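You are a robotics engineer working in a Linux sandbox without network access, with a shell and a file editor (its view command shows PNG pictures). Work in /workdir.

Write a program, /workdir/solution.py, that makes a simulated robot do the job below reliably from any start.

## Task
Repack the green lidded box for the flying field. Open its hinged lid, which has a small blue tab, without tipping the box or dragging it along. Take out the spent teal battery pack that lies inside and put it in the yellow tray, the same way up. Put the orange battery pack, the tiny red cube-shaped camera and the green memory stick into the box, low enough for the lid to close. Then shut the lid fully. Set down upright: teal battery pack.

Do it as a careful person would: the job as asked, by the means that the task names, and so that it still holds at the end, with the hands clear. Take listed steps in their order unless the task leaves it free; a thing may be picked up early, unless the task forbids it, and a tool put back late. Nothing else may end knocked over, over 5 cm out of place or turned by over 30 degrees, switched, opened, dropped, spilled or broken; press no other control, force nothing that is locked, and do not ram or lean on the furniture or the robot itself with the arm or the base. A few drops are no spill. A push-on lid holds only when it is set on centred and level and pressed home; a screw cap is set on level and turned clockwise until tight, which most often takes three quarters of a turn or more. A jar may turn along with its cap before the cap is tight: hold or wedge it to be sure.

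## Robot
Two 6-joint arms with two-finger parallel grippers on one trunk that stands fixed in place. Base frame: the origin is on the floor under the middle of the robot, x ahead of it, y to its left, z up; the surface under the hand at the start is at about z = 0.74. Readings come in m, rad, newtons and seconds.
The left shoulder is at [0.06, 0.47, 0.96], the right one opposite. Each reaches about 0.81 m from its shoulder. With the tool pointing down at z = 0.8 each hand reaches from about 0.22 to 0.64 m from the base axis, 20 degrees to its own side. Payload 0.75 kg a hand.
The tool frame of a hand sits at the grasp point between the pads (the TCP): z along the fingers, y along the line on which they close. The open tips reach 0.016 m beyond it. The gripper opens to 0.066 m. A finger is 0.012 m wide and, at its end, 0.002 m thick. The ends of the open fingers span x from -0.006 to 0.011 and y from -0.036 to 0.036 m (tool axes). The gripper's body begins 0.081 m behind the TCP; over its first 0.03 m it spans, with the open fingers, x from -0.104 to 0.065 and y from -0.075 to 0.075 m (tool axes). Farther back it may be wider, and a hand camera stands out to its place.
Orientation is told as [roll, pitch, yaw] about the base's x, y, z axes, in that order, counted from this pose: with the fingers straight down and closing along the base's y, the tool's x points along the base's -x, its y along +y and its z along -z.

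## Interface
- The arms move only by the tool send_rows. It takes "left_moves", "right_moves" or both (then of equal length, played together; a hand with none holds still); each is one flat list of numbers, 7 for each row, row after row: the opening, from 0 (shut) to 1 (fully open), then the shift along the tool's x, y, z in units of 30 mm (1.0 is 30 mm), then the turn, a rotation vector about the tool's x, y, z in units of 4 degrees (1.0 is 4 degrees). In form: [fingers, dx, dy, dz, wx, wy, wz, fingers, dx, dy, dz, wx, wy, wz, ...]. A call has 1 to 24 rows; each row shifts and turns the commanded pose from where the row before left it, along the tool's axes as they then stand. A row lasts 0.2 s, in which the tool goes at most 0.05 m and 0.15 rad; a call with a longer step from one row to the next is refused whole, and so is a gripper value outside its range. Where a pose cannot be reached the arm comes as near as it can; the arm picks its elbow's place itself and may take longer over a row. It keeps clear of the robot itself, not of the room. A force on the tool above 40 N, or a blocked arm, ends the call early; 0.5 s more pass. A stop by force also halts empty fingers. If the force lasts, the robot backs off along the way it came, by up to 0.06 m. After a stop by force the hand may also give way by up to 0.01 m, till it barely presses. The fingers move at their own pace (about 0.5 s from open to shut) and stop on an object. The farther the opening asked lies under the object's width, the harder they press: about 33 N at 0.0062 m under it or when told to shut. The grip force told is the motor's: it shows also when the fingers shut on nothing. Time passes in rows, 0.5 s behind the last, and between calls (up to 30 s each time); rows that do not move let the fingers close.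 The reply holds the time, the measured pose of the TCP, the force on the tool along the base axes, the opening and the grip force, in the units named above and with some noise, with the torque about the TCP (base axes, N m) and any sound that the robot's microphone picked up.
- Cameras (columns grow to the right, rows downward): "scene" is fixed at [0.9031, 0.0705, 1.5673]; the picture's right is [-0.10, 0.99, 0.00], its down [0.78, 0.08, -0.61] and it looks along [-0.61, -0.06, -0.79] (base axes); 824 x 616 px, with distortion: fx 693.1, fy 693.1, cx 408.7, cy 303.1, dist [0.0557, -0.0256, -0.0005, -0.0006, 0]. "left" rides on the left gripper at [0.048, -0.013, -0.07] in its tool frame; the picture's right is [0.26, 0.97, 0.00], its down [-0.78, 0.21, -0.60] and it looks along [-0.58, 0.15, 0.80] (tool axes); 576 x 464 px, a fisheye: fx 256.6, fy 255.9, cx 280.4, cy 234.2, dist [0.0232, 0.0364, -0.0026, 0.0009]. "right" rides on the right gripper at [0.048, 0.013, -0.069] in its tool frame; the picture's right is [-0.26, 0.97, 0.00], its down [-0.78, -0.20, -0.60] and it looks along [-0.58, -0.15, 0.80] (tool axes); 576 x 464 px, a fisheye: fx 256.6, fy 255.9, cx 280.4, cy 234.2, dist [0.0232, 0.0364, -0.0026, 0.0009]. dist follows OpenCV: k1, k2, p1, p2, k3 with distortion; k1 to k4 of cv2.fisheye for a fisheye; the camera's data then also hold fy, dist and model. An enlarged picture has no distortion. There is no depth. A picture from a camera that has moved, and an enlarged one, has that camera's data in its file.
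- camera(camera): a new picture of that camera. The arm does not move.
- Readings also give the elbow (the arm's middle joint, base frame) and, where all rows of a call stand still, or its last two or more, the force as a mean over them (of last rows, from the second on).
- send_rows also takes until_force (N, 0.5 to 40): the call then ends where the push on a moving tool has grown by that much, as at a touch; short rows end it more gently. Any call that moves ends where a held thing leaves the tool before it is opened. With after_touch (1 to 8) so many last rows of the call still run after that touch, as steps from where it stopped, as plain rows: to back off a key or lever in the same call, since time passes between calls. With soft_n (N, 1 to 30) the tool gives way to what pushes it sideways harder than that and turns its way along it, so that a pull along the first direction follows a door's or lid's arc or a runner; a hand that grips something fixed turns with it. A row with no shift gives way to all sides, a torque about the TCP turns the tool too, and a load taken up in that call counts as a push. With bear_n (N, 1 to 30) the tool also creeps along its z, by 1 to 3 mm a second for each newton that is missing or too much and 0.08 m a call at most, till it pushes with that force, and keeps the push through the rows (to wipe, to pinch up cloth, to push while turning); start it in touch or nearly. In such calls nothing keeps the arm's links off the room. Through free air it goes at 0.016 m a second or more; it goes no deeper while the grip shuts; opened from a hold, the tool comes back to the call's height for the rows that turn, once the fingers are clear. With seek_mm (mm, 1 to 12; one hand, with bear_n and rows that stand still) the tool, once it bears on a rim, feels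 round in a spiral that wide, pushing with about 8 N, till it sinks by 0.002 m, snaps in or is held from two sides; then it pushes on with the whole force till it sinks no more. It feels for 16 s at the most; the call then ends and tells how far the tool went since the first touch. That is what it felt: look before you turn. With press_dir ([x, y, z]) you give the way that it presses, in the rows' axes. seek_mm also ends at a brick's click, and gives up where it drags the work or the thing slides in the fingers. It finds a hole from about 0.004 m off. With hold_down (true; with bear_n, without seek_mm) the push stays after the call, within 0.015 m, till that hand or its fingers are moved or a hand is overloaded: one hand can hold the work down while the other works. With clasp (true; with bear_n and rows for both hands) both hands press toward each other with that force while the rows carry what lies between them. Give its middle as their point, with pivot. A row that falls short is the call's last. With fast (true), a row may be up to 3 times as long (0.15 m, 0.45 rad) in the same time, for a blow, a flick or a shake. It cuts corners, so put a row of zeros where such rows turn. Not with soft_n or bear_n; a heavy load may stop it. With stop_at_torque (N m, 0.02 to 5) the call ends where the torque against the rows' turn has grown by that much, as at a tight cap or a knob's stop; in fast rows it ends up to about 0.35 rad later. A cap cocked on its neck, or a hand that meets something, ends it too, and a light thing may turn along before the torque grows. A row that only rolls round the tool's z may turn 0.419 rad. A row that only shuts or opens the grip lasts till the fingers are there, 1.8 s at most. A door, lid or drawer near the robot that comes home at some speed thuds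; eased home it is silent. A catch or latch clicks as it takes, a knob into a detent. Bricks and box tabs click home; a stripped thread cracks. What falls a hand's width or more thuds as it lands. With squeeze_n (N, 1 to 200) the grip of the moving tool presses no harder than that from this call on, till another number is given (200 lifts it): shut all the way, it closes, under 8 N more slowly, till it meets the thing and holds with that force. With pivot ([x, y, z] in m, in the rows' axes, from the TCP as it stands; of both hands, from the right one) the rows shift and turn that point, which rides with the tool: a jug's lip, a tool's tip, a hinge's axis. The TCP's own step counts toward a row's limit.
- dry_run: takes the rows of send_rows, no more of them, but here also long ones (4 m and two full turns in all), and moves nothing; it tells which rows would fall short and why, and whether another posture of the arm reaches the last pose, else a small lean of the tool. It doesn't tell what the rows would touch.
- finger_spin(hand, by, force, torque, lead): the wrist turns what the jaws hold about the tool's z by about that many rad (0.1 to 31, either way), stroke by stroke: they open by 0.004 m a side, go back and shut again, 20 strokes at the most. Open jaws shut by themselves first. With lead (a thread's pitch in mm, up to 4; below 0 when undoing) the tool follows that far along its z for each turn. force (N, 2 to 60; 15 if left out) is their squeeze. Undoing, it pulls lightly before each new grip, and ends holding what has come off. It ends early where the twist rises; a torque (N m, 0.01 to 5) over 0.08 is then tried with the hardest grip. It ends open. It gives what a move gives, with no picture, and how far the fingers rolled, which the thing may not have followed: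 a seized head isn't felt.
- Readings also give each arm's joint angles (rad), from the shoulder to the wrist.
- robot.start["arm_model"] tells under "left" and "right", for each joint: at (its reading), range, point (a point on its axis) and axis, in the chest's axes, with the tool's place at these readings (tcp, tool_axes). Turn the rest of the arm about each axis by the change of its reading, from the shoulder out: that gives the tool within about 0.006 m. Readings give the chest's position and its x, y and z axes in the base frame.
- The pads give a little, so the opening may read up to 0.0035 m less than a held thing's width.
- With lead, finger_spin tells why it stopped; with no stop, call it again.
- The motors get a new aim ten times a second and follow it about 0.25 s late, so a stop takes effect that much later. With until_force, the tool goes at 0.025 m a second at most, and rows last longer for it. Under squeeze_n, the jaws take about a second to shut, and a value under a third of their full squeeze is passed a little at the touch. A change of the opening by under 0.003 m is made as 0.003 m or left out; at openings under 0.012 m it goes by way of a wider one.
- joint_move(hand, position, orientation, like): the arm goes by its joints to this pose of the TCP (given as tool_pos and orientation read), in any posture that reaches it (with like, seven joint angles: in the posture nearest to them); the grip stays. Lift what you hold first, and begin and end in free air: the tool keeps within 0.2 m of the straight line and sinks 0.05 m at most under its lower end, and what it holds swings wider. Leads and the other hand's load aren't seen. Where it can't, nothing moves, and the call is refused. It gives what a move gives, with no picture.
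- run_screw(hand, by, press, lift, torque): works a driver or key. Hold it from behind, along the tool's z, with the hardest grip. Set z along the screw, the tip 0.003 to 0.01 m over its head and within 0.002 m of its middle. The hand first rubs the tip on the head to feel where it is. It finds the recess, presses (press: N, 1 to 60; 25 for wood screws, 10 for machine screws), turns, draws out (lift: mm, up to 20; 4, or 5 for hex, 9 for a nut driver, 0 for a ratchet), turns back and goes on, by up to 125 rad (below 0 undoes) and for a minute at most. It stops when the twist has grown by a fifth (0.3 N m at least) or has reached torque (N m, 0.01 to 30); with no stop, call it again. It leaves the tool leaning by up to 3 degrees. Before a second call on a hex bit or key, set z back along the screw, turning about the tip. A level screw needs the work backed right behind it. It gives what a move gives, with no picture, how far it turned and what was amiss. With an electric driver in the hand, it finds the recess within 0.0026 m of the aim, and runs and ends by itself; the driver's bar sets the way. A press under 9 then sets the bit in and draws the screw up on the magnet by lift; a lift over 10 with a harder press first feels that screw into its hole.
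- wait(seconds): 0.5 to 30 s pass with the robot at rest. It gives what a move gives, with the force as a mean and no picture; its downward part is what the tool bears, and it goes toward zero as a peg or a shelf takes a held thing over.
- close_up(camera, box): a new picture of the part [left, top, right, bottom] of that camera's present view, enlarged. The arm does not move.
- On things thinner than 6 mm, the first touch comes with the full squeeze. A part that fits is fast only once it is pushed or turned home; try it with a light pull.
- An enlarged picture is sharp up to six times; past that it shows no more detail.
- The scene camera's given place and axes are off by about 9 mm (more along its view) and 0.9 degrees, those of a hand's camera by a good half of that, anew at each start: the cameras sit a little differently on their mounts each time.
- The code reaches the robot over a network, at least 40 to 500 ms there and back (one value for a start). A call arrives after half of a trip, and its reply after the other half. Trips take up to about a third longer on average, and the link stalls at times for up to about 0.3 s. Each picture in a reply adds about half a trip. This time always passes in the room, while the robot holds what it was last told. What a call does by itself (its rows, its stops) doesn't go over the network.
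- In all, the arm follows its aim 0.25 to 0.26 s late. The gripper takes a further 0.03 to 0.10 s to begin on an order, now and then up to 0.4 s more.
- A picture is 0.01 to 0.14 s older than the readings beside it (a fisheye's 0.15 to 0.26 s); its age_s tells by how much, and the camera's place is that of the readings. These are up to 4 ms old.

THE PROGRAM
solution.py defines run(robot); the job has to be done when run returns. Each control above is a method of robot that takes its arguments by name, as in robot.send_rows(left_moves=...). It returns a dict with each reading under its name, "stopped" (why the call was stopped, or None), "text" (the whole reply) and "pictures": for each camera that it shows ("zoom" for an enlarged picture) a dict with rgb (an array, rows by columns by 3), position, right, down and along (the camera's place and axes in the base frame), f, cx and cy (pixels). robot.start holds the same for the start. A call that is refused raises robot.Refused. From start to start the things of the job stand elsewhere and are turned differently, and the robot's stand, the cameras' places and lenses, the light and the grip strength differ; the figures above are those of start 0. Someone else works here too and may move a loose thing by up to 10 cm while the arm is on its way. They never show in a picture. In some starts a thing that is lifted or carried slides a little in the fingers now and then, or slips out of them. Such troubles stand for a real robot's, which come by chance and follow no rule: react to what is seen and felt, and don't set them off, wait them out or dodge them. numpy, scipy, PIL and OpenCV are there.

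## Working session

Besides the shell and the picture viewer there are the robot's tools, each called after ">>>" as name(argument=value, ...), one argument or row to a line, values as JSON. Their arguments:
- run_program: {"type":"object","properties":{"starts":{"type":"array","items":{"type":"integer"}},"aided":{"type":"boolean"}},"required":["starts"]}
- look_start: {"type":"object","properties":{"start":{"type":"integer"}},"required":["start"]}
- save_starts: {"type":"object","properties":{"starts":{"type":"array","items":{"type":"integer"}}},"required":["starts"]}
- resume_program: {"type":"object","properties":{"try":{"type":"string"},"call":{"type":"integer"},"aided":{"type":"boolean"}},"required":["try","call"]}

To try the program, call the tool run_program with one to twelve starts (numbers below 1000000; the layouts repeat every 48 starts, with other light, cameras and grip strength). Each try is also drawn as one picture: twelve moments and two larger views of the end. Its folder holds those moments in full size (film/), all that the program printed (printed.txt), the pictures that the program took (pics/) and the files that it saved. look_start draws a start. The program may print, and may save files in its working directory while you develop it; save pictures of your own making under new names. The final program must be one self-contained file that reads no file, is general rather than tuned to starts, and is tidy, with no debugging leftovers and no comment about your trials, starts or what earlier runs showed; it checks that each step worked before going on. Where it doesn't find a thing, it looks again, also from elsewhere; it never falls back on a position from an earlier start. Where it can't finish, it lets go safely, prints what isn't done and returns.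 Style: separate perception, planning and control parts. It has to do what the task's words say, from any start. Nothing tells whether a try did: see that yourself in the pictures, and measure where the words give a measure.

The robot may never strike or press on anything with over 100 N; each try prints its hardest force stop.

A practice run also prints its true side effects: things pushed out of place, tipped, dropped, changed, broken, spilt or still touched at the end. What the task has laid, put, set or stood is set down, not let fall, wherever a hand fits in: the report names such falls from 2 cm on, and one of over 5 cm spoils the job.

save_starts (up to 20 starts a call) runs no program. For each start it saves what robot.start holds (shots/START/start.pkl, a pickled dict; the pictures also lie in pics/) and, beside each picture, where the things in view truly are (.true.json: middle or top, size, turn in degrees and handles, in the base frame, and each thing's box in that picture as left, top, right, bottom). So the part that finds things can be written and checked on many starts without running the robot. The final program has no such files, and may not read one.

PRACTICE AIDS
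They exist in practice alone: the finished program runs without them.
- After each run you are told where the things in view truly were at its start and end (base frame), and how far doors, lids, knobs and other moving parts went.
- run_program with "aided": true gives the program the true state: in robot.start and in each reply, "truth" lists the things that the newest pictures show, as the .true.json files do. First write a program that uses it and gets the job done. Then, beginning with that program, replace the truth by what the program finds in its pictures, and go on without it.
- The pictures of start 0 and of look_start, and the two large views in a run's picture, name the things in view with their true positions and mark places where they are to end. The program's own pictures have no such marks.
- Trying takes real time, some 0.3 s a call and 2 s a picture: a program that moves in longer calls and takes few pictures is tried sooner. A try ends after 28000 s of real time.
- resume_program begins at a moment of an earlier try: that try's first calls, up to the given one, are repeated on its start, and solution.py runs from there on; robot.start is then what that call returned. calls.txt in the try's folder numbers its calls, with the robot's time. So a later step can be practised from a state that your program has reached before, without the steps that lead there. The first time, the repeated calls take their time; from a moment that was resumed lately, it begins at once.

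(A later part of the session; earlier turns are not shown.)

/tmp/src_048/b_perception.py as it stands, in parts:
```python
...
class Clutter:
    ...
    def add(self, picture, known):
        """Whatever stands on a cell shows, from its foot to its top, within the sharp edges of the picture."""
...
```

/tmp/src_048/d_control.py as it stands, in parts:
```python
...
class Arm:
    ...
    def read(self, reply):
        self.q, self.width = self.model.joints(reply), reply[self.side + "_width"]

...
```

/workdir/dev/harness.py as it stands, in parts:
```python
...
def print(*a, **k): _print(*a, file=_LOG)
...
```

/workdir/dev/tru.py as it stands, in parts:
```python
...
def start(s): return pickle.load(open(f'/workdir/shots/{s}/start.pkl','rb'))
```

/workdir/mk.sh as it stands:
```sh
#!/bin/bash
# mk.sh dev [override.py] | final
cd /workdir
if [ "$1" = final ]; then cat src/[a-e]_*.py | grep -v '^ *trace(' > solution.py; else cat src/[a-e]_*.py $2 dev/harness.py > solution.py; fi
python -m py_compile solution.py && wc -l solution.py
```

View /workdir/v/a.png

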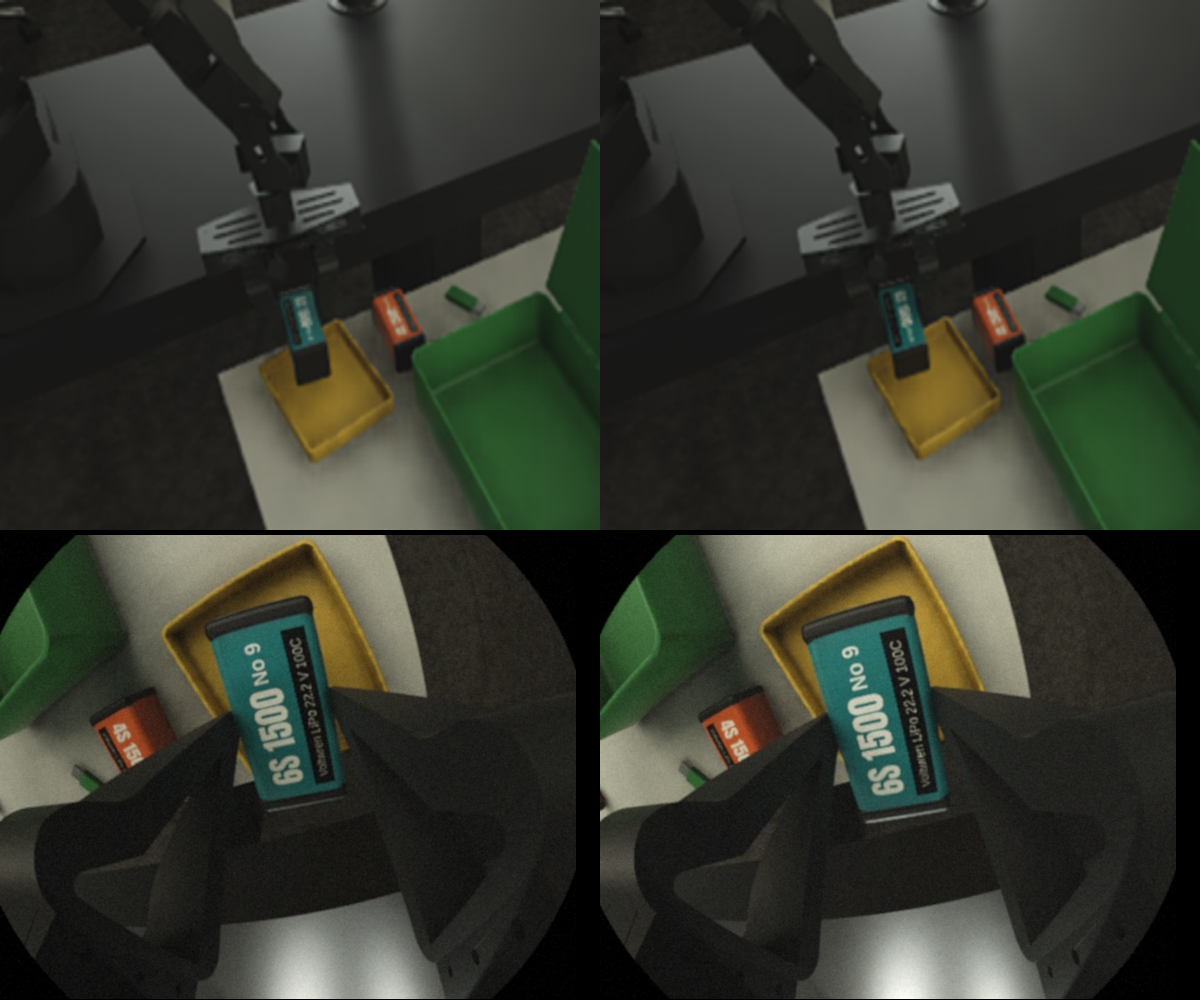

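>>> run_program(
  starts=[138,144],
  aided=true,
)

```text
start 138: the program ran to its end; ended at 496 s after 253 calls; force stops 0; side effects: none; picture: runs/050_start138/film.png
truly, at the start (base frame, m): battery safe lid middle [0.46, -0.089, 0.813], turned to -0.0 degrees (shut 0.0, open 115.0); yellow reject tray middle [0.278, -0.251, 0.75], turned -171.0 degrees; battery pack middle [0.266, -0.147, 0.759], turned 179.0 degrees; battery safe middle [0.46, -0.088, 0.775], turned 0.0 degrees; mini camera middle [0.296, 0.163, 0.749], turned -103.0 degrees; memory stick middle [0.256, -0.058, 0.744], turned 29.0 degrees; capacitor middle [0.279, 0.282, 0.751], turned 45.0 degrees
truly, at the end (base frame, m): battery safe lid middle [0.458, -0.083, 0.813], turned to -0.0 degrees (shut 0.0, open 115.0); battery pack middle [0.278, -0.251, 0.766], turned -6.0 degrees; yellow reject tray middle [0.279, -0.25, 0.75], turned -171.0 degrees; battery safe middle [0.458, -0.082, 0.775], turned 2.0 degrees; mini camera middle [0.449, -0.065, 0.753], turned -72.0 degrees; memory stick middle [0.407, -0.101, 0.748], turned 1.0 degrees; paper cup middle [0.401, 0.345, 0.786], turned 133.0 degrees; capacitor middle [0.279, 0.282, 0.751], turned 45.0 degrees; half-built quadcopter middle [0.563, 0.434, 0.758], turned 63.0 degrees; speed controller middle [0.444, 0.568, 0.743], turned 31.0 degrees; power lead middle [0.34, 0.612, 0.744], turned -82.0 degrees
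truly, parts that move: battery safe lid turns from 0 (shut) to 115 (open) degrees: -0 at the start, -0 to 106.6 on the way, -0 at the end

start 144: the program ran to its end; ended at 762 s after 359 calls; force stops 1, the hardest at 40 N; side effects: none; picture: runs/050_start144/film.png
truly, at the start (base frame, m): battery safe lid middle [0.544, -0.001, 0.813], turned to -0.0 degrees (shut 0.0, open 115.0); yellow reject tray middle [0.263, -0.174, 0.75], turned -85.0 degrees; battery pack middle [0.247, 0.045, 0.759], turned -154.0 degrees; battery safe middle [0.544, 0.0, 0.775], turned 0.0 degrees; mini camera middle [0.489, 0.128, 0.749], turned -119.0 degrees; memory stick middle [0.389, 0.197, 0.744], turned 147.0 degrees; capacitor middle [0.279, 0.332, 0.751], turned 45.0 degrees; paper cup middle [0.401, 0.395, 0.786], turned 133.0 degrees; capacitor middle [0.337, 0.453, 0.751], turned 96.0 degrees
truly, at the end (base frame, m): battery safe lid middle [0.541, 0.003, 0.813], turned to -0.0 degrees (shut 0.0, open 115.0); battery pack middle [0.263, -0.171, 0.766], turned 95.0 degrees; yellow reject tray middle [0.265, -0.17, 0.75], turned -85.0 degrees; battery pack middle [0.552, 0.027, 0.763], turned -145.0 degrees; battery safe middle [0.541, 0.004, 0.775], turned 3.0 degrees; memory stick middle [0.545, 0.024, 0.786], turned -145.0 degrees; paper cup middle [0.401, 0.395, 0.786], turned 133.0 degrees; capacitor middle [0.337, 0.453, 0.751], turned 96.0 degrees; capacitor middle [0.279, 0.332, 0.751], turned 45.0 degrees; half-built quadcopter middle [0.563, 0.484, 0.758], turned 63.0 degrees; power lead middle [0.339, 0.662, 0.744], turned -82.0 degrees
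truly, parts that move: battery safe lid turns from 0 (shut) to 115 (open) degrees: -0 at the start, -0 to 106 on the way, -0 at the end
```

```bash
cd /workdir && cat > solution.py <<'E'
import pickle
def run(robot):
    s = robot.start
    print(s.get("text"))
    pickle.dump({k: v for k, v in s.items() if k != "pictures"}, open("st.pkl", "wb"))
    robot.camera(camera="scene")
    robot.close_up(camera="scene", box=[150, 180, 420, 440])
E
grep -n '!!\|SETBACK\|recover' runs/050_start144/log.txt | cut -c1-330; sed -n 106,118p runs/049_start138/calls.txt
```

```text
78:[157] !! stopped in row 10 (right hand): the held thing left the tool; the commanded pose is now the measured one [] [-5. -8.  1.] [-1.  0. -3.] box [-3.  4.  0.] y3 t0 lid 105.7
80:[157] SETBACK the right arm was stopped  | box [-3.  4.  0.] y3 t0 lid 105.7
132:[290] !! stopped in row 1 (right hand): the force on the tool passed its limit at 40 N (the readings are from after the [] [-1.  1.  0.] [-1.  1. -3.] box [-3.  2.  0.] y4 t0 lid 105.9
135:[292] SETBACK the fingers missed the stick  | box [-3.  2.  0.] y4 t0 lid 105.9
157:[348] !!  ['heard: click'] [ 3.  1. -0.] [ 1. -3. 11.] box [-3.  4.  0.] y3 t0 lid -0.0
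106 201.2 s send_rows
107 202.0 s send_rows
108 202.2 s camera
109 203.5 s send_rows
110 204.3 s send_rows
111 208.7 s send_rows
112 210.8 s send_rows
113 211.6 s send_rows
114 211.7 s camera
115 213.0 s send_rows
116 213.9 s send_rows
117 218.6 s send_rows
118 220.7 s send_rows
```

>>> resume_program(
  try="049_start138",
  call=111,
  aided=true,
)

```text
start 138: the program ran to its end; ended at 209 s after 2 calls; force stops 2, the hardest at 40 N; side effects: pack is still touched; picture: runs/051_start138/film.png
truly, at the start (base frame, m): battery safe lid middle [0.46, -0.089, 0.813], turned to -0.0 degrees (shut 0.0, open 115.0); yellow reject tray middle [0.278, -0.251, 0.75], turned -171.0 degrees; battery pack middle [0.266, -0.147, 0.759], turned 179.0 degrees; battery safe middle [0.46, -0.088, 0.775], turned 0.0 degrees; mini camera middle [0.296, 0.163, 0.749], turned -103.0 degrees; memory stick middle [0.256, -0.058, 0.744], turned 29.0 degrees; capacitor middle [0.279, 0.282, 0.751], turned 45.0 degrees
truly, at the end (base frame, m): battery safe lid middle [0.454, 0.025, 0.889], turned to 105.9 degrees (shut 0.0, open 115.0); battery pack middle [0.28, -0.245, 0.766], turned -6.0 degrees; yellow reject tray middle [0.289, -0.241, 0.75], turned -171.0 degrees; battery pack middle [0.266, -0.147, 0.759], turned 179.0 degrees; battery safe middle [0.456, -0.082, 0.775], turned 1.0 degrees; mini camera middle [0.296, 0.163, 0.749], turned -103.0 degrees; memory stick middle [0.256, -0.058, 0.744], turned 29.0 degrees; paper cup middle [0.401, 0.345, 0.786], turned 133.0 degrees; capacitor middle [0.337, 0.403, 0.751], turned 96.0 degrees; capacitor middle [0.279, 0.282, 0.751], turned 45.0 degrees; half-built quadcopter middle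 [0.563, 0.434, 0.758], turned 63.0 degrees; speed controller middle [0.444, 0.568, 0.743], turned 31.0 degrees; power lead middle [0.34, 0.612, 0.744], turned -82.0 degrees
truly, parts that move: battery safe lid turns from 0 (shut) to 115 (open) degrees: -0 at the start, -0 to 105.9 on the way, 105.9 at the end
t: 208.7
left_tool_pos: [0.3645, 0.3968, 1.0756]
left_orientation: [0.007, -0.098, -0.248]
left_wrist_force: [3.8, -0.7, 2.7]
left_torque: [0.07, 0.3, -0.03]
left_width: 0.0
left_grip_force: 25.7
left_joint angles: [0.239, -0.216, 0.0, 1.758, -0.005, 1.503, -0.009]
left_elbow: [0.054, 0.4708, 1.266]
right_tool_pos: [0.2707, -0.2383, 0.7943]
right_orientation: [-0.068, 0.213, 3.068]
right_wrist_force: [1.0, 3.3, 1.5]
right_torque: [-0.49, -0.21, -0.08]
right_width: 0.0349
right_grip_force: 27.6
right_joint angles: [0.922, 0.197, 0.0, 2.381, -0.356, 0.412, -1.838]
right_elbow: [0.1312, -0.3771, 1.2431]
right joints allow a turn about the tool's z of: [4.887, -1.222]
chest position: [-0.0003, 0.0002, 0.96]
chest axes: [[1.0, 0.0, 0.0001], [0.0, 1.0, -0.0001], [-0.0001, 0.0001, 1.0]]
stops so far: 2, the hardest at 40 N
stopped in row 20 (right hand): the force on the tool passed its limit at 40 N (the readings are from after the stop); the commanded pose is now the measured one
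```

```bash
cd /workdir && ./mk.sh final && ls runs/051_start138 runs/051_start138/pics runs/051_start138/film && python - <<'E'
from PIL import Image
import glob
fs=sorted(glob.glob('runs/051_start138/pics/*zoom*.png')); print(fs)
Image.open(fs[-1]).save('v/a.png')
E
```

```text
2302 solution.py
runs/051_start138:
calls.txt
film
film.png
pics
printed.txt
solution.py
st.pkl

runs/051_start138/film:
00_0s.png
01_14s.png
02_41s.png
03_53s.png
04_71s.png
05_82s.png
06_100s.png
07_118s.png
08_146s.png
09_167s.png
10_201s.png
11_209s.png

runs/051_start138/pics:
138_scene.json
138_scene.png
139_zoom.json
139_zoom.png
['runs/051_start138/pics/139_zoom.png']
```

View /workdir/v/a.png

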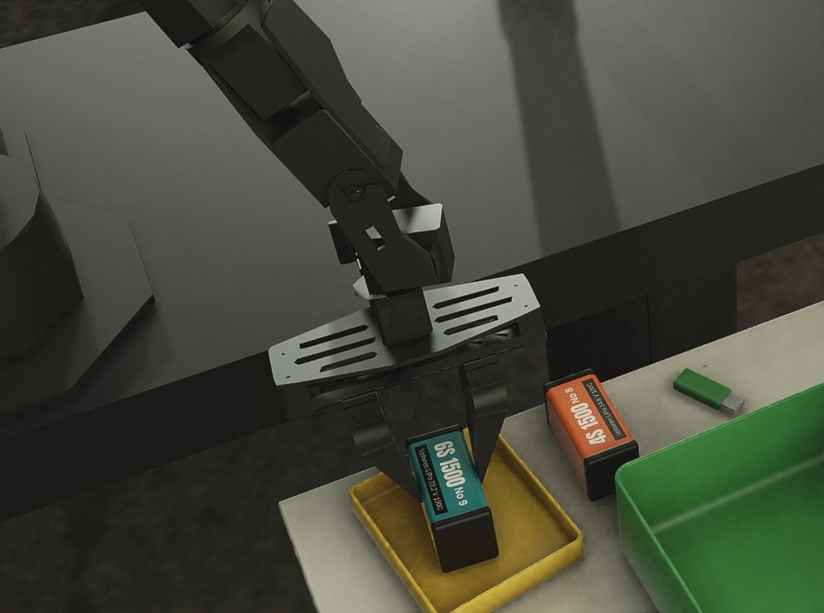

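```bash
cd /workdir && cp solution.py /tmp/final_049.py && cat > dev/probe.py <<'E'
def run(robot):
    s = robot.start
    print({k: s[k] for k in ("right_tool_pos", "right_orientation", "right_width")})
    r = robot.camera(camera="right")
    for t in r.get("truth") or []:
        if t["name"] == "battery pack":
            print({k: t[k] for k in t if k in ("centre", "yaw", "tilt", "size")})
E
cp dev/probe.py solution.py
```

```text
(no output)
```

>>> resume_program(
  try="049_start138",
  call=98,
  aided=true,
)

```text
start 138: the program ran to its end; ended at 181 s after 1 calls; force stops 0; side effects: pack is still touched; picture: runs/052_start138/film.png
truly, at the start (base frame, m): battery safe lid middle [0.46, -0.089, 0.813], turned to -0.0 degrees (shut 0.0, open 115.0); yellow reject tray middle [0.278, -0.251, 0.75], turned -171.0 degrees; battery pack middle [0.266, -0.147, 0.759], turned 179.0 degrees; battery safe middle [0.46, -0.088, 0.775], turned 0.0 degrees; mini camera middle [0.296, 0.163, 0.749], turned -103.0 degrees; memory stick middle [0.256, -0.058, 0.744], turned 29.0 degrees; capacitor middle [0.279, 0.282, 0.751], turned 45.0 degrees
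truly, at the end (base frame, m): battery safe lid middle [0.454, 0.024, 0.889], turned to 105.9 degrees (shut 0.0, open 115.0); battery pack middle [0.456, -0.081, 0.766], turned 1.0 degrees; yellow reject tray middle [0.278, -0.251, 0.75], turned -171.0 degrees; battery pack middle [0.266, -0.147, 0.759], turned 179.0 degrees; battery safe middle [0.456, -0.082, 0.775], turned 1.0 degrees; mini camera middle [0.296, 0.163, 0.749], turned -103.0 degrees; memory stick middle [0.256, -0.058, 0.744], turned 29.0 degrees; wire reel middle [0.668, 0.091, 0.753], turned -49.0 degrees; paper cup middle [0.401, 0.345, 0.786], turned 133.0 degrees; capacitor middle [0.337, 0.403, 0.751], turned 96.0 degrees; capacitor middle [0.279, 0.282, 0.751], turned 45.0 degrees; half-built quadcopter middle [0.563, 0.434, 0.758], turned 63.0 degrees; speed controller middle [0.444, 0.568, 0.743], turned 31.0 degrees; power lead middle [0.34, 0.612, 0.744], turned -82.0 degrees
truly, parts that move: battery safe lid turns from 0 (shut) to 115 (open) degrees: -0 at the start, -0 to 105.9 on the way, 105.9 at the end
{'right_tool_pos': [0.4464, -0.0753, 0.7741], 'right_orientation': [-0.024, 0.19, -3.088], 'right_width': 0.0347}
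{'centre': [0.456, -0.081, 0.766], 'size': [0.074, 0.035, 0.044], 'yaw': 1.0, 'tilt': 0}
{'centre': [0.266, -0.147, 0.759], 'size': [0.074, 0.035, 0.038], 'yaw': 179.0, 'tilt': 0}
```

>>> resume_program(
  try="049_start138",
  call=104,
  aided=true,
)

```text
start 138: the program ran to its end; ended at 195 s after 1 calls; force stops 0; side effects: pack is still touched; picture: runs/053_start138/film.png
truly, at the start (base frame, m): battery safe lid middle [0.46, -0.089, 0.813], turned to -0.0 degrees (shut 0.0, open 115.0); yellow reject tray middle [0.278, -0.251, 0.75], turned -171.0 degrees; battery pack middle [0.266, -0.147, 0.759], turned 179.0 degrees; battery safe middle [0.46, -0.088, 0.775], turned 0.0 degrees; mini camera middle [0.296, 0.163, 0.749], turned -103.0 degrees; memory stick middle [0.256, -0.058, 0.744], turned 29.0 degrees; capacitor middle [0.279, 0.282, 0.751], turned 45.0 degrees
truly, at the end (base frame, m): battery safe lid middle [0.454, 0.024, 0.889], turned to 105.9 degrees (shut 0.0, open 115.0); battery pack middle [0.27, -0.25, 0.826], turned -6.0 degrees; yellow reject tray middle [0.278, -0.251, 0.75], turned -171.0 degrees; battery pack middle [0.266, -0.147, 0.759], turned 179.0 degrees; battery safe middle [0.456, -0.082, 0.775], turned 1.0 degrees; mini camera middle [0.296, 0.163, 0.749], turned -103.0 degrees; memory stick middle [0.256, -0.058, 0.744], turned 29.0 degrees; paper cup middle [0.401, 0.345, 0.786], turned 133.0 degrees; capacitor middle [0.337, 0.403, 0.751], turned 96.0 degrees; capacitor middle [0.279, 0.282, 0.751], turned 45.0 degrees; half-built quadcopter middle [0.563, 0.434, 0.758], turned 63.0 degrees; speed controller middle [0.444, 0.568, 0.743], turned 31.0 degrees; power lead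 middle [0.34, 0.612, 0.744], turned -82.0 degrees
truly, parts that move: battery safe lid turns from 0 (shut) to 115 (open) degrees: -0 at the start, -0 to 105.9 on the way, 105.9 at the end
{'right_tool_pos': [0.2591, -0.2423, 0.834], 'right_orientation': [-0.032, 0.185, 3.068], 'right_width': 0.0347}
{'centre': [0.27, -0.25, 0.826], 'size': [0.074, 0.035, 0.044], 'yaw': -6.0, 'tilt': 0}
{'centre': [0.266, -0.147, 0.759], 'size': [0.074, 0.035, 0.038], 'yaw': 179.0, 'tilt': 0}
```

```bash
cd /workdir && cp /tmp/final_049.py solution.py && python - <<'E'
import re,glob,numpy as np
D=[];T=[];first=[]
for f in sorted(glob.glob('runs/04[3-8]_*/log.txt')+glob.glob('runs/050_*/log.txt')):
    prev=None;name=None
    for l in open(f):
        m=re.match(r'\[(\d+)\] pick (\w+)',l)
        if m: name=m.group(2)
        m=re.match(r'\[(\d+)\] (down|touch) \[(.*?)\]',l)
        if m:
            v=np.array(m.group(3).split(),float)
            if m.group(2)=='down': D.append(v)
            else:
                if prev!='touch': first.append([name,f,[]])
                first[-1][2].append(v[2])
            prev=m.group(2)
        elif 'placing' in l: prev=None
D=np.array(D); print(len(D), np.percentile(D[:,2],[0,1,5,50,95,99,100]))
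for n in ('teal','orange','camera','stick'):
    s=[x for x in first if x[0]==n]
    print(n,len(s),'first lag',np.percentile([x[2][0] for x in s],[0,5,25,50,75,95,100]).round(1),'steps',np.bincount([len(x[2]) for x in s]))
for x in sorted(first,key=lambda x:-x[2][0])[:10]: print(x)
for x in sorted(first,key=lambda x:-len(x[2]))[:8]: print(x)
E
```

```text
257 [-1.8   -1.6   -1.     0.8    3.22   4.384  5.3  ]
teal 59 first lag [-0.7  0.1  1.2  2.1  3.4  6.6 14.7] steps [ 0 12 20 20  7]
orange 56 first lag [-0.8  0.3  1.6  2.3  3.6  7.8 18.4] steps [ 0  9 22 21  4]
camera 71 first lag [ -1.1  -0.4   0.8   1.3   2.    3.8 396.3] steps [ 0  1 22 41  7]
stick 62 first lag [0.7 1.1 2.  2.4 3.7 5.1 6.1] steps [ 0  6 45 11]
['camera', 'runs/047_start119/log.txt', [np.float64(396.3)]]
['orange', 'runs/044_start39/log.txt', [np.float64(18.4)]]
['teal', 'runs/045_start70/log.txt', [np.float64(14.7)]]
['orange', 'runs/050_start144/log.txt', [np.float64(13.6)]]
['orange', 'runs/044_start37/log.txt', [np.float64(10.3)]]
['teal', 'runs/043_start44/log.txt', [np.float64(9.6)]]
['teal', 'runs/044_start36/log.txt', [np.float64(7.2)]]
['orange', 'runs/048_start124/log.txt', [np.float64(7.0)]]
['teal', 'runs/043_start47/log.txt', [np.float64(6.5)]]
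['teal', 'runs/044_start39/log.txt', [np.float64(6.4)]]
['camera', 'runs/044_start11/log.txt', [np.float64(1.7), np.float64(2.6), np.float64(3.9), np.float64(6.8)]]
['camera', 'runs/044_start24/log.txt', [np.float64(0.8), np.float64(0.7), np.float64(3.5), np.float64(6.6)]]
['teal', 'runs/044_start40/log.txt', [np.float64(0.5), np.float64(1.1), np.float64(3.9), np.float64(6.5)]]
['teal', 'runs/044_start42/log.txt', [np.float64(-0.5), np.float64(1.0), np.float64(3.7), np.float64(6.7)]]
['teal', 'runs/045_start63/log.txt', [np.float64(1.2), np.float64(1.1), np.float64(3.5), np.float64(6.3)]]
['orange', 'runs/045_start71/log.txt', [np.float64(-0.1), np.float64(1.7), np.float64(3.7), np.float64(6.4)]]
['teal', 'runs/045_start75/log.txt', [np.float64(1.8), np.float64(1.9), np.float64(4.0), np.float64(7.1)]]
['camera', 'runs/045_start75/log.txt', [np.float64(1.5), np.float64(1.7), np.float64(2.5), np.float64(5.1)]]
```

```bash
cd /workdir && python - <<'E'
from PIL import Image, ImageDraw
import json
ns=[126,132,138,145,153,204]
W=Image.new('RGB',(1200,800))
for i,n in enumerate(ns):
    im=Image.open(f'runs/049_start138/pics/{n}_right.png').crop((90,0,490,400)); ImageDraw.Draw(im).text((5,5),str(n),fill='yellow')
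    W.paste(im,(400*(i%3),400*(i//3)))
    j=json.load(open(f'runs/049_start138/pics/{n}_right.json')); print(n,j['position'],j['along'])
W.save('v/a.png')
E
cat > solution.py <<'E'
def run(robot):
    s = robot.start
    print("\n".join(l for l in s["text"].split("\n") if not l.startswith(("left", "chest"))))
    r = robot.camera(camera="right")
    for t in r.get("truth") or []:
        if t["name"] == "battery pack":
            print({k: t[k] for k in t if k in ("centre", "yaw", "tilt", "size")})
    robot.close_up(camera="scene", box=[150, 180, 420, 440])
E
```

```text
126 [0.2922, -0.259, 0.9105] [-0.41, 0.2039, -0.8889]
132 [0.2913, -0.2597, 0.9139] [-0.3988, 0.2206, -0.8901]
138 [0.2919, -0.2607, 0.9122] [-0.3983, 0.2172, -0.8911]
145 [0.2929, -0.2597, 0.9125] [-0.4032, 0.2166, -0.889]
153 [0.2916, -0.2606, 0.913] [-0.4003, 0.2217, -0.8892]
204 [0.2929, -0.261, 0.9124] [-0.3981, 0.221, -0.8903]
```

>>> resume_program(
  try="049_start138",
  call=105,
  aided=true,
)

```text
start 138: the program ran to its end; ended at 200 s after 2 calls; force stops 0; side effects: pack is still touched; picture: runs/054_start138/film.png
truly, at the start (base frame, m): battery safe lid middle [0.46, -0.089, 0.813], turned to -0.0 degrees (shut 0.0, open 115.0); yellow reject tray middle [0.278, -0.251, 0.75], turned -171.0 degrees; battery pack middle [0.266, -0.147, 0.759], turned 179.0 degrees; battery safe middle [0.46, -0.088, 0.775], turned 0.0 degrees; mini camera middle [0.296, 0.163, 0.749], turned -103.0 degrees; memory stick middle [0.256, -0.058, 0.744], turned 29.0 degrees; capacitor middle [0.279, 0.282, 0.751], turned 45.0 degrees
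truly, at the end (base frame, m): battery safe lid middle [0.454, 0.024, 0.889], turned to 105.9 degrees (shut 0.0, open 115.0); battery pack middle [0.275, -0.251, 0.766], turned -6.0 degrees; yellow reject tray middle [0.278, -0.251, 0.75], turned -171.0 degrees; battery pack middle [0.266, -0.147, 0.759], turned 179.0 degrees; battery safe middle [0.456, -0.082, 0.775], turned 1.0 degrees; mini camera middle [0.296, 0.163, 0.749], turned -103.0 degrees; memory stick middle [0.256, -0.058, 0.744], turned 29.0 degrees; paper cup middle [0.401, 0.345, 0.786], turned 133.0 degrees; capacitor middle [0.337, 0.403, 0.751], turned 96.0 degrees; capacitor middle [0.279, 0.282, 0.751], turned 45.0 degrees; half-built quadcopter middle [0.563, 0.434, 0.758], turned 63.0 degrees; speed controller middle [0.444, 0.568, 0.743], turned 31.0 degrees; power lead middle [0.34, 0.612, 0.744], turned -82.0 degrees
truly, parts that move: battery safe lid turns from 0 (shut) to 115 (open) degrees: -0 at the start, -0 to 105.9 on the way, 105.9 at the end
t: 199.7
right_tool_pos: [0.2633, -0.2436, 0.7735]
right_orientation: [-0.03, 0.182, 3.07]
right_wrist_force: [0.6, 3.4, 8.3]
right_torque: [-0.51, 0.4, -0.19]
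right_width: 0.0347
right_grip_force: 27.1
right_joint angles: [0.93, 0.265, 0.0, 2.381, -0.365, 0.394, -1.813]
right_elbow: [0.1412, -0.3611, 1.2341]
right joints allow a turn about the tool's z of: [0.873, -1.047]
{'centre': [0.275, -0.251, 0.766], 'size': [0.074, 0.035, 0.044], 'yaw': -6.0, 'tilt': 0}
{'centre': [0.266, -0.147, 0.759], 'size': [0.074, 0.035, 0.038], 'yaw': 179.0, 'tilt': 0}
```

```bash
cd /workdir && cp /tmp/final_049.py solution.py
```

```text
(no output)
```

View /workdir/v/a.png

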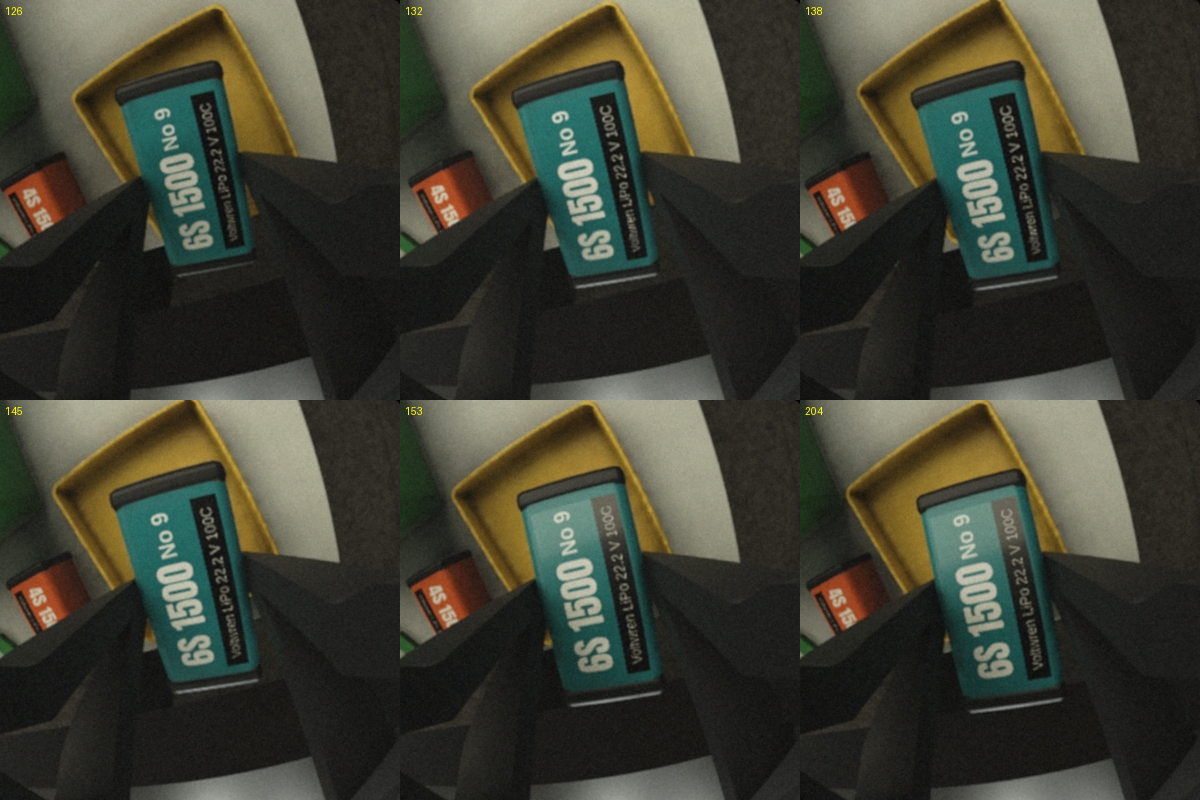

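```bash
cd /workdir && cat src/a_geometry.py | sed -n 1,216p; python - <<'E'
import pickle
s=pickle.load(open('runs/051_start138/st.pkl','rb'))
print(s.keys())
import glob
s=pickle.load(open(sorted(glob.glob('shots/*/start.pkl'))[0],'rb'))
for j in s['arm_model']['right']['joints'] if 'joints' in s['arm_model']['right'] else s['arm_model']['right'].items(): print(j)
E
```

```text
"""Repack the green lidded box: open it, move the teal pack to the tray, put the new things in, and shut it."""

import copy
import functools

import cv2
import numpy as np
from scipy import ndimage
from scipy.spatial.transform import Rotation

# ----------------------------------------------------------------------------
# Geometry
# ----------------------------------------------------------------------------

X, Y, Z = np.eye(3)
DOWN = np.diag([-1.0, 1.0, -1.0])
rad = np.radians


def unit(v):
    v = np.asarray(v, float)
    return v / (np.linalg.norm(v, axis=-1, keepdims=True) + 1e-12)


def turn(vector):
    """Rotation matrix of a rotation vector."""
    return Rotation.from_rotvec(np.asarray(vector, float)).as_matrix()


def turn_vector(matrix):
    return Rotation.from_matrix(matrix).as_rotvec()


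def about(axis, angle):
    """Rotation matrices about the base axis number `axis`, for any array of angles."""
    angle = np.asarray(angle, float)
    i, j = (axis + 1) % 3, (axis + 2) % 3
    m = np.zeros(angle.shape + (3, 3))
    m[..., axis, axis] = 1.0
    m[..., i, i] = m[..., j, j] = np.cos(angle)
    m[..., j, i] = np.sin(angle)
    m[..., i, j] = -m[..., j, i]
    return m


def rot_x(angle):
    return about(0, angle)


def rot_y(angle):
    return about(1, angle)


def rot_z(angle):
    return about(2, angle)


def wrap(angle, period=2 * np.pi):
    return (angle + period / 2) % period - period / 2


def frame(z_axis, y_hint):
    """Tool axes with the given z and a y as near to the hint as can be."""
    z = unit(z_axis)
    y = unit(y_hint - z * (z @ y_hint))
    return np.column_stack([np.cross(y, z), y, z])


def block(low, high):
    """The corners of an upright block."""
    return np.array([[x, y, z] for x in (low[0], high[0]) for y in (low[1], high[1]) for z in (low[2], high[2])])


def rounded(half_x, half_y, radius, z):
    """The corners of a level rectangle with rounded corners."""
    return np.array([[sx * (half_x - radius * (1 - np.cos(a))), sy * (half_y - radius * (1 - np.sin(a))), z]
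                     for sx in (-1, 1) for sy in (-1, 1) for a in np.linspace(0, np.pi / 2, 4)])


def grid(*choices):
    """All combinations of the choices, as one flat array for each."""
    return [values.ravel() for values in np.meshgrid(*choices, indexing="ij")]


class Kinematics:
    """Nominal model of one arm. Joints: waist, shoulder, elbow, forearm roll, wrist pitch, wrist roll."""

    REAL = [0, 1, 3, 4, 5, 6]

    def __init__(self, start, side):
        model = start["arm_model"][side]
        mirror = np.sign(model["axis"][0][2])
        self.signs = np.array([mirror, 1, 1, mirror, 1, mirror])
        shoulder, elbow, wrist = (np.array(model["point"][i]) for i in (1, 3, 5))
        self.shoulder = shoulder + start["chest position"]
        self.upper = np.linalg.norm(elbow - shoulder)
        self.fore = np.linalg.norm(wrist - elbow)
        self.hand = np.linalg.norm(np.array(model["tcp"]) - wrist)
        heading = rot_z(mirror * model["at"][0]) @ X
        self.crook = np.arctan2((elbow - shoulder) @ heading, (elbow - shoulder)[2]) - model["at"][1]
        self.low, self.high = np.array(model["range"], float)[self.REAL].T

    def from_reading(self, angles):
        return np.array(angles)[self.REAL] * self.signs

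    def to_reading(self, q):
        return [float(v) for v in np.insert(q * self.signs, 2, 0.0)]

    def links(self, q):
        """Elbow, wrist, TCP, tool axes and joint axes, for any array of joint vectors."""
        q = np.asarray(q, float)
        waist = rot_z(q[..., 0])
        elbow = self.shoulder + self.upper * (waist @ rot_y(q[..., 1] + self.crook))[..., 2]
        fore = waist @ rot_y(q[..., 1] + q[..., 2]) @ rot_z(q[..., 3])
        wrist = elbow + self.fore * fore[..., 2]
        tool = fore @ rot_y(q[..., 4]) @ rot_z(q[..., 5])
        axes = np.stack([waist[..., 2], waist[..., 1], waist[..., 1], fore[..., 2], fore[..., 1], tool[..., 2]], -2)
        return elbow, wrist, wrist + self.hand * tool[..., 2], tool, axes

    def pose(self, q):
        return self.links(q)[2:4]

    def jacobian(self, q):
        elbow, wrist, tcp, _, axes = self.links(q)
        pivots = np.array([self.shoulder, self.shoulder, elbow, wrist, wrist, wrist])
        return np.vstack([np.cross(axes, tcp - pivots).T, axes.T])

    def weight(self, q):
        """Rough torque (N m) of the arm's own weight about each joint."""
        elbow, wrist, _, tool, axes = self.links(q)
        hand = wrist + 0.08 * tool[..., 2] - 0.01 * tool[..., 0]
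        masses = [(1, 0.8, (self.shoulder + elbow) / 2), (2, 0.8, (elbow + wrist) / 2), (5, 0.9, hand)]
        pivots = [self.shoulder, self.shoulder, elbow, wrist, wrist, wrist]
        torque = np.zeros(np.shape(q))
        for i in range(1, 6):
            lever = sum(mass * (centre - pivots[i]) for last, mass, centre in masses if last >= i)
            torque[..., i] = 9.8 * (lever[..., 0] * axes[..., i, 1] - lever[..., 1] * axes[..., i, 0])
        return torque

    def solve(self, position, tool):
        """Elbow-up, wrist-down joint vectors for any array of poses; NaN where out of reach."""
        reach = position - self.hand * tool[..., 2] - self.shoulder
        cosine = ((reach ** 2).sum(-1) - self.upper ** 2 - self.fore ** 2) / (2 * self.upper * self.fore)
        bend = np.arccos(np.where(abs(cosine) <= 1, cosine, np.nan))
        waist = np.arctan2(reach[..., 1], reach[..., 0])
        lift = np.arctan2(np.hypot(reach[..., 0], reach[..., 1]), reach[..., 2])
        lift = lift - np.arctan2(self.fore * np.sin(bend), self.upper + self.fore * cosine)
        m = np.swapaxes(rot_z(waist) @ rot_y(lift + bend), -1, -2) @ tool
        return np.stack([waist, lift - self.crook, bend + self.crook, np.arctan2(m[..., 1, 2], m[..., 0, 2]),
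                         np.arccos(np.clip(m[..., 2, 2], -1, 1)), np.arctan2(m[..., 2, 1], -m[..., 2, 0])], -1)


class ArmModel:
    """Where an arm truly is at given joint readings, by the errors that the pictures have shown so far."""

    OFFSET, FLEX, BASE, CAMERA = slice(0, 6), slice(6, 12), slice(12, 15), slice(15, 21)
    SPREAD = np.r_[[0.04] * 6, [0.006] * 6, [0.003] * 3, [0.0045] * 3, [0.007] * 3]

    def __init__(self, start, side):
        self.side, self.kin = side, Kinematics(start, side)
        self.errors = np.zeros(len(self.SPREAD))

    def joints(self, reply):
        """The joint readings, sharpened by the steadier reading of the tool's pose."""
        q = self.kin.from_reading(reply[self.side + "_joint angles"])
        position, tool = self.kin.pose(q)
        told = Rotation.from_euler("xyz", reply[self.side + "_orientation"]).as_matrix() @ DOWN
        miss = np.r_[reply[self.side + "_tool_pos"] - position, turn_vector(told @ tool.T)]
        jac = self.kin.jacobian(q)
        return q + jac.T @ np.linalg.solve(jac @ jac.T + np.diag([0.01] * 3 + [0.1] * 3), miss)

    def bend(self, q):
        return self.errors[self.OFFSET] + self.errors[self.FLEX] * self.kin.weight(q)

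    def links(self, q):
        """Elbow, wrist, TCP and tool axes, for any array of joint readings."""
        elbow, wrist, tcp, tool, _ = self.kin.links(q + self.bend(q))
        base = self.errors[self.BASE]
        return elbow + base, wrist + base, tcp + base, tool

    def pose(self, q):
        return self.links(q)[2:]

    def solve(self, position, tool):
        """Joint readings at which the tool has these poses; NaN where the arm cannot take one."""
        q = self.kin.solve(position - self.errors[self.BASE], tool)
        q = q - self.bend(q)
        within = np.all((q > self.kin.low + 0.04) & (q < self.kin.high - 0.04), -1) & (q[..., 4] > 0.15)
        return np.where(within[..., None], q, np.nan)

    def through(self, positions, tools):
        """Joint path through a run of poses, or None if the arm cannot follow them smoothly."""
        path = self.solve(positions, tools)
        return path if np.isfinite(path).all() and np.all(abs(np.diff(path, axis=0)) < 0.7) else None

    def line(self, q, position, tool=None, step=0.02):
        """Joint path from q on which the tool goes straight to a pose, or None if the arm cannot follow."""
        begin, axes = self.pose(q)
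        swing = np.zeros(3) if tool is None else turn_vector(tool @ axes.T)
        count = int(max(np.linalg.norm(position - begin), 0.2 * np.linalg.norm(swing)) / step - 1e-6) + 1
        shares = np.arange(1, count + 1)[:, None] / count
        path = self.through(begin + shares * (position - begin), turn(shares * swing) @ axes)
        return path if path is not None and np.all(abs(path[0] - q) < 0.7) else None

    def steer(self, q, tip, shift, roll, weights):
        """Joints at which the wrist has rolled and a point of the tool is shifted, as nearly as the weights ask.
        The shoulder and the elbow, whose friction is great, stay as they are."""
        light, change = [0, 3, 4], np.r_[np.zeros(5), roll]
        position, tool = self.pose(q)
        target = position + tool @ tip + shift
        for _ in range(4):
            (position, tool), jac = self.pose(q + change), self.kin.jacobian(q + change)[:, light]
            slopes = weights @ (jac[:3] + np.cross(jac[3:].T, tool @ tip).T)
            miss = weights @ (target - position - tool @ tip) + slopes @ change[light]
            change[light] = np.linalg.solve(slopes.T @ slopes + 5e-4 * np.eye(3), slopes.T @ miss)
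        return q + change
dict_keys(['stopped', 'text', 't', 'left_tool_pos', 'left_orientation', 'left_wrist_force', 'left_torque', 'left_width', 'left_grip_force', 'left_joint angles', 'left_elbow', 'right_tool_pos', 'right_orientation', 'right_wrist_force', 'right_torque', 'right_width', 'right_grip_force', 'right_joint angles', 'right_elbow', "right joints allow a turn about the tool's z of", 'chest position', 'chest axes', 'stops so far', 'stopped in row 20 (right hand)', 'truth', 'arm_model'])
('at', [1.04074, 0.14783, 0.0, 1.30411, 0.00052, 1.70187, 1.03917])
('range', [[-3.05433, 3.05433], [-1.81514, 1.22173], [0.0, 0.0], [0.03491, 3.10669], [-3.05433, 3.05433], [-1.8326, 2.19911], [-3.05433, 3.05433]])
('point', [[0.06, -0.47, -0.0481], [0.06, -0.47, 0.0], [0.06, -0.47, 0.0], [0.1121, -0.381, 0.288], [0.2125, -0.2097, 0.3117], [0.2627, -0.124, 0.3235], [0.262, -0.1251, 0.2188]])
('axis', [[0.0, 0.0, 1.0], [-0.8628, 0.5056, 0.0], [0.0, 0.0, 0.0], [-0.8628, 0.5056, 0.0], [0.502, 0.8567, 0.1186], [-0.8628, 0.5055, 0.0005], [-0.0066, -0.0103, -0.9999]])
('slides', [False, False, False, False, False, False, False])
('tcp', [0.2615, -0.1261, 0.1238])
('tool_axes', [[-1.0, -0.0007, 0.0058], [-0.0008, 0.9999, -0.0103], [-0.0058, -0.0103, -0.9999]])
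```

```bash
cd /workdir && python - <<'E'
import re,glob,numpy as np
rows=[]
for f in sorted(glob.glob('runs/*/texts.txt')):
    for m in re.finditer(r'(left|right)_joint angles: \[(.*?)\]',open(f).read()):
        v=np.array(m.group(2).split(','),float); rows.append((v[3],f,m.group(1),v))
rows.sort(key=lambda r:-r[0])
print(len(rows))
seen=set()
for r in rows[:400]:
    if r[1] not in seen: seen.add(r[1]); print(r)
print(np.histogram([r[0] for r in rows],np.arange(2.1,2.6,0.02)))
E
```

```text
49434
(np.float64(2.686), 'runs/047_start114/texts.txt', 'left', array([ 0.407, -0.222,  0.   ,  2.686,  0.998,  0.475,  1.412]))
(np.float64(2.592), 'runs/045_start57/texts.txt', 'left', array([ 0.586, -0.356,  0.   ,  2.592,  0.607,  0.717,  1.792]))
(np.float64(2.583), 'runs/044_start18/texts.txt', 'left', array([ 0.354, -0.038,  0.   ,  2.583,  1.107,  0.728,  0.747]))
(np.float64(2.484), 'runs/050_start144/texts.txt', 'right', array([0.482, 0.164, 0.   , 2.484, 1.405, 0.67 , 0.787]))
(np.float64(2.482), 'runs/047_start118/texts.txt', 'left', array([ 0.522, -0.227,  0.   ,  2.482,  1.014,  0.63 ,  1.518]))
(np.float64(2.48), 'runs/039_start9/texts.txt', 'left', array([ 0.897, -0.44 ,  0.   ,  2.48 ,  0.105,  1.112,  2.477]))
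(np.float64(2.475), 'runs/038_start0/texts.txt', 'right', array([0.482, 0.154, 0.   , 2.475, 1.37 , 0.675, 0.834]))
(np.float64(2.473), 'runs/039_start18/texts.txt', 'left', array([ 1.311, -0.061,  0.   ,  2.473, -1.216,  0.859,  2.222]))
(np.float64(2.473), 'runs/045_start91/texts.txt', 'right', array([ 0.759,  0.202,  0.   ,  2.473,  0.   ,  0.419, -1.058]))
(np.float64(2.471), 'runs/042_start36/texts.txt', 'left', array([0.068, 0.374, 0.   , 2.471, 0.777, 0.744, 0.339]))
(np.float64(2.468), 'runs/042_start40/texts.txt', 'right', array([ 0.613,  0.206,  0.   ,  2.468, -0.014,  0.447,  0.661]))
(np.float64(2.464), 'runs/044_start40/texts.txt', 'right', array([ 0.609,  0.213,  0.   ,  2.464, -0.023,  0.443,  0.665]))
(np.float64(2.449), 'runs/043_start44/texts.txt', 'right', array([ 0.529,  0.194,  0.   ,  2.449, -0.353,  0.387, -2.039]))
(np.float64(2.417), 'runs/038_start1/texts.txt', 'left', array([ 0.812,  0.297,  0.   ,  2.417, -0.019,  0.426, -2.752]))
(np.float64(2.412), 'runs/047_start115/texts.txt', 'right', array([ 0.824,  0.099,  0.   ,  2.412, -1.044,  0.524,  1.735]))
(np.float64(2.41), 'runs/042_start43/texts.txt', 'right', array([ 0.73 ,  0.241,  0.   ,  2.41 , -0.014,  0.447, -1.47 ]))
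(np.float64(2.381), 'runs/050_start138/texts.txt', 'right', array([ 0.923,  0.265,  0.   ,  2.381, -0.367,  0.393, -1.813]))
(np.float64(2.377), 'runs/041_start30/texts.txt', 'left', array([ 0.853,  0.312,  0.   ,  2.377, -0.34 ,  0.408, -2.768]))
(np.float64(2.374), 'runs/048_start123/texts.txt', 'left', array([0.817, 0.323, 0.   , 2.374, 0.515, 0.436, 2.023]))
(np.float64(2.37), 'runs/042_start42/texts.txt', 'right', array([ 0.927,  0.271,  0.   ,  2.37 , -0.384,  0.389, -1.789]))
(np.float64(2.368), 'runs/044_start42/texts.txt', 'right', array([ 0.929,  0.276,  0.   ,  2.368, -0.387,  0.386, -1.784]))
(np.float64(2.36), 'runs/048_start132/texts.txt', 'left', array([ 0.728,  0.087,  0.   ,  2.36 ,  0.112,  0.843, -1.55 ]))
(np.float64(2.328), 'runs/041_start27/texts.txt', 'left', array([0.663, 0.389, 0.   , 2.328, 0.773, 0.625, 1.484]))
(np.float64(2.328), 'runs/045_start75/texts.txt', 'left', array([0.656, 0.389, 0.   , 2.328, 0.782, 0.621, 1.47 ]))
(np.float64(2.321), 'runs/044_start36/texts.txt', 'left', array([ 0.801,  0.332,  0.   ,  2.321,  0.138,  0.628, -1.497]))
(np.float64(2.306), 'runs/045_start48/texts.txt', 'right', array([0.503, 0.246, 0.   , 2.306, 1.126, 0.813, 0.883]))
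(np.float64(2.3), 'runs/045_start51/texts.txt', 'right', array([0.279, 0.255, 0.   , 2.3  , 1.496, 0.89 , 0.791]))
(np.float64(2.297), 'runs/041_start21/texts.txt', 'right', array([ 1.185,  0.264,  0.   ,  2.297, -1.607,  0.387,  2.157]))
(np.float64(2.292), 'runs/041_start3/texts.txt', 'right', array([0.288, 0.26 , 0.   , 2.292, 1.51 , 0.888, 0.787]))
(np.float64(2.288), 'runs/047_start117/texts.txt', 'right', array([ 1.182,  0.279,  0.   ,  2.288, -1.595,  0.393,  2.155]))
(np.float64(2.286), 'runs/044_start3/texts.txt', 'right', array([0.267, 0.269, 0.   , 2.286, 1.477, 0.922, 0.808]))
(np.float64(2.285), 'runs/037_start3/texts.txt', 'right', array([0.274, 0.274, 0.   , 2.285, 1.513, 0.913, 0.766]))
(np.float64(2.285), 'runs/045_start70/texts.txt', 'left', array([ 0.81 ,  0.063,  0.   ,  2.285,  1.253,  0.374, -1.733]))
(np.float64(2.281), 'runs/039_start14/texts.txt', 'left', array([ 0.517, -0.068,  0.   ,  2.281,  0.761,  0.785,  1.881]))
(array([ 53,  43, 143, 215, 130,  68,  57,  74,  43,  43,  40,  28,  39,
        37,  13,  19,  36,  20,  29,   4,   0,   0,   0,   0]), array([2.1 , 2.12, 2.14, 2.16, 2.18, 2.2 , 2.22, 2.24, 2.26, 2.28, 2.3 ,
       2.32, 2.34, 2.36, 2.38, 2.4 , 2.42, 2.44, 2.46, 2.48, 2.5 , 2.52,
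       2.54, 2.56, 2.58]))
```

```bash
cd /workdir && cat > solution.py <<'E'
import numpy as np
from scipy.spatial.transform import Rotation
def run(robot):
    r = robot.start
    def show(tag, r):
        t = [t for t in r.get("truth") or [] if t["name"] == "battery pack" and t["size"][2] > 0.041]
        print(tag, r["right_tool_pos"], r["right_orientation"], r["right_wrist_force"], r["right_torque"], r["right_joint angles"][1], r["right_joint angles"][3], (r["stopped"] or "")[:40], t and t[0]["centre"])
    show("start", r)
    r = robot.send_rows(right_moves=[0.8, 0, 0, 0, 0, 0, 0] * 4); show("open", r)
    for i in range(12):
        R = Rotation.from_euler("xyz", r["right_orientation"]).as_matrix() @ np.diag([-1., 1, -1])
        d = R.T @ [0, 0, -0.0015] / 0.03
        r = robot.send_rows(right_moves=[0.8, *map(float, d), 0, 0, 0] + [0.8, 0, 0, 0, 0, 0, 0] * 2); show(i, r)
        if r["stopped"] or r["right_wrist_force"][2] > 30: break
    robot.close_up(camera="scene", box=[150, 180, 420, 440])
    r = robot.send_rows(right_moves=[0.8, 0, 0, 0, 0, 0, 0] * 3); show("still", r)
E
grep -n "touch\|placing\|pick" runs/050_start138/log.txt | head -8 | cut -c1-150
```

```text
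50:[83] pick teal pack right [180. -10.   0.   0.   0.   0.] 0.1 0.2 False | box [-4.  4.  0.] y2 t0 lid 106.4
55:[98] placing [(np.float64(0.1), np.float64(0.742))] | box [-4.  5.  0.] y2 t0 lid 106.5
57:[102] placing [(np.float64(0.2), np.float64(0.742))] | box [-4.  5.  0.] y2 t0 lid 106.5
58:[104] touch [-0.3 -1.8 -0.3] 34.7 | box [-4.  5.  0.] y2 t0 lid 106.5
59:[105] touch [ 0.7 -1.3  2.3] 34.7 | box [-4.  5.  0.] y2 t0 lid 106.5
60:[106] touch [ 1.7 -0.7  5. ] 34.7 | box [-4.  5.  0.] y2 t0 lid 106.5
62:[111] pick orange pack right [ 0. 20.  0. 12.  0.  0.] 0.7 4.4 False | box [-4.  5.  0.] y2 t0 lid 106.5
67:[122] placing [(np.float64(3.7), np.float64(0.744))] | box [-4.  5.  0.] y2 t0 lid 106.5
```

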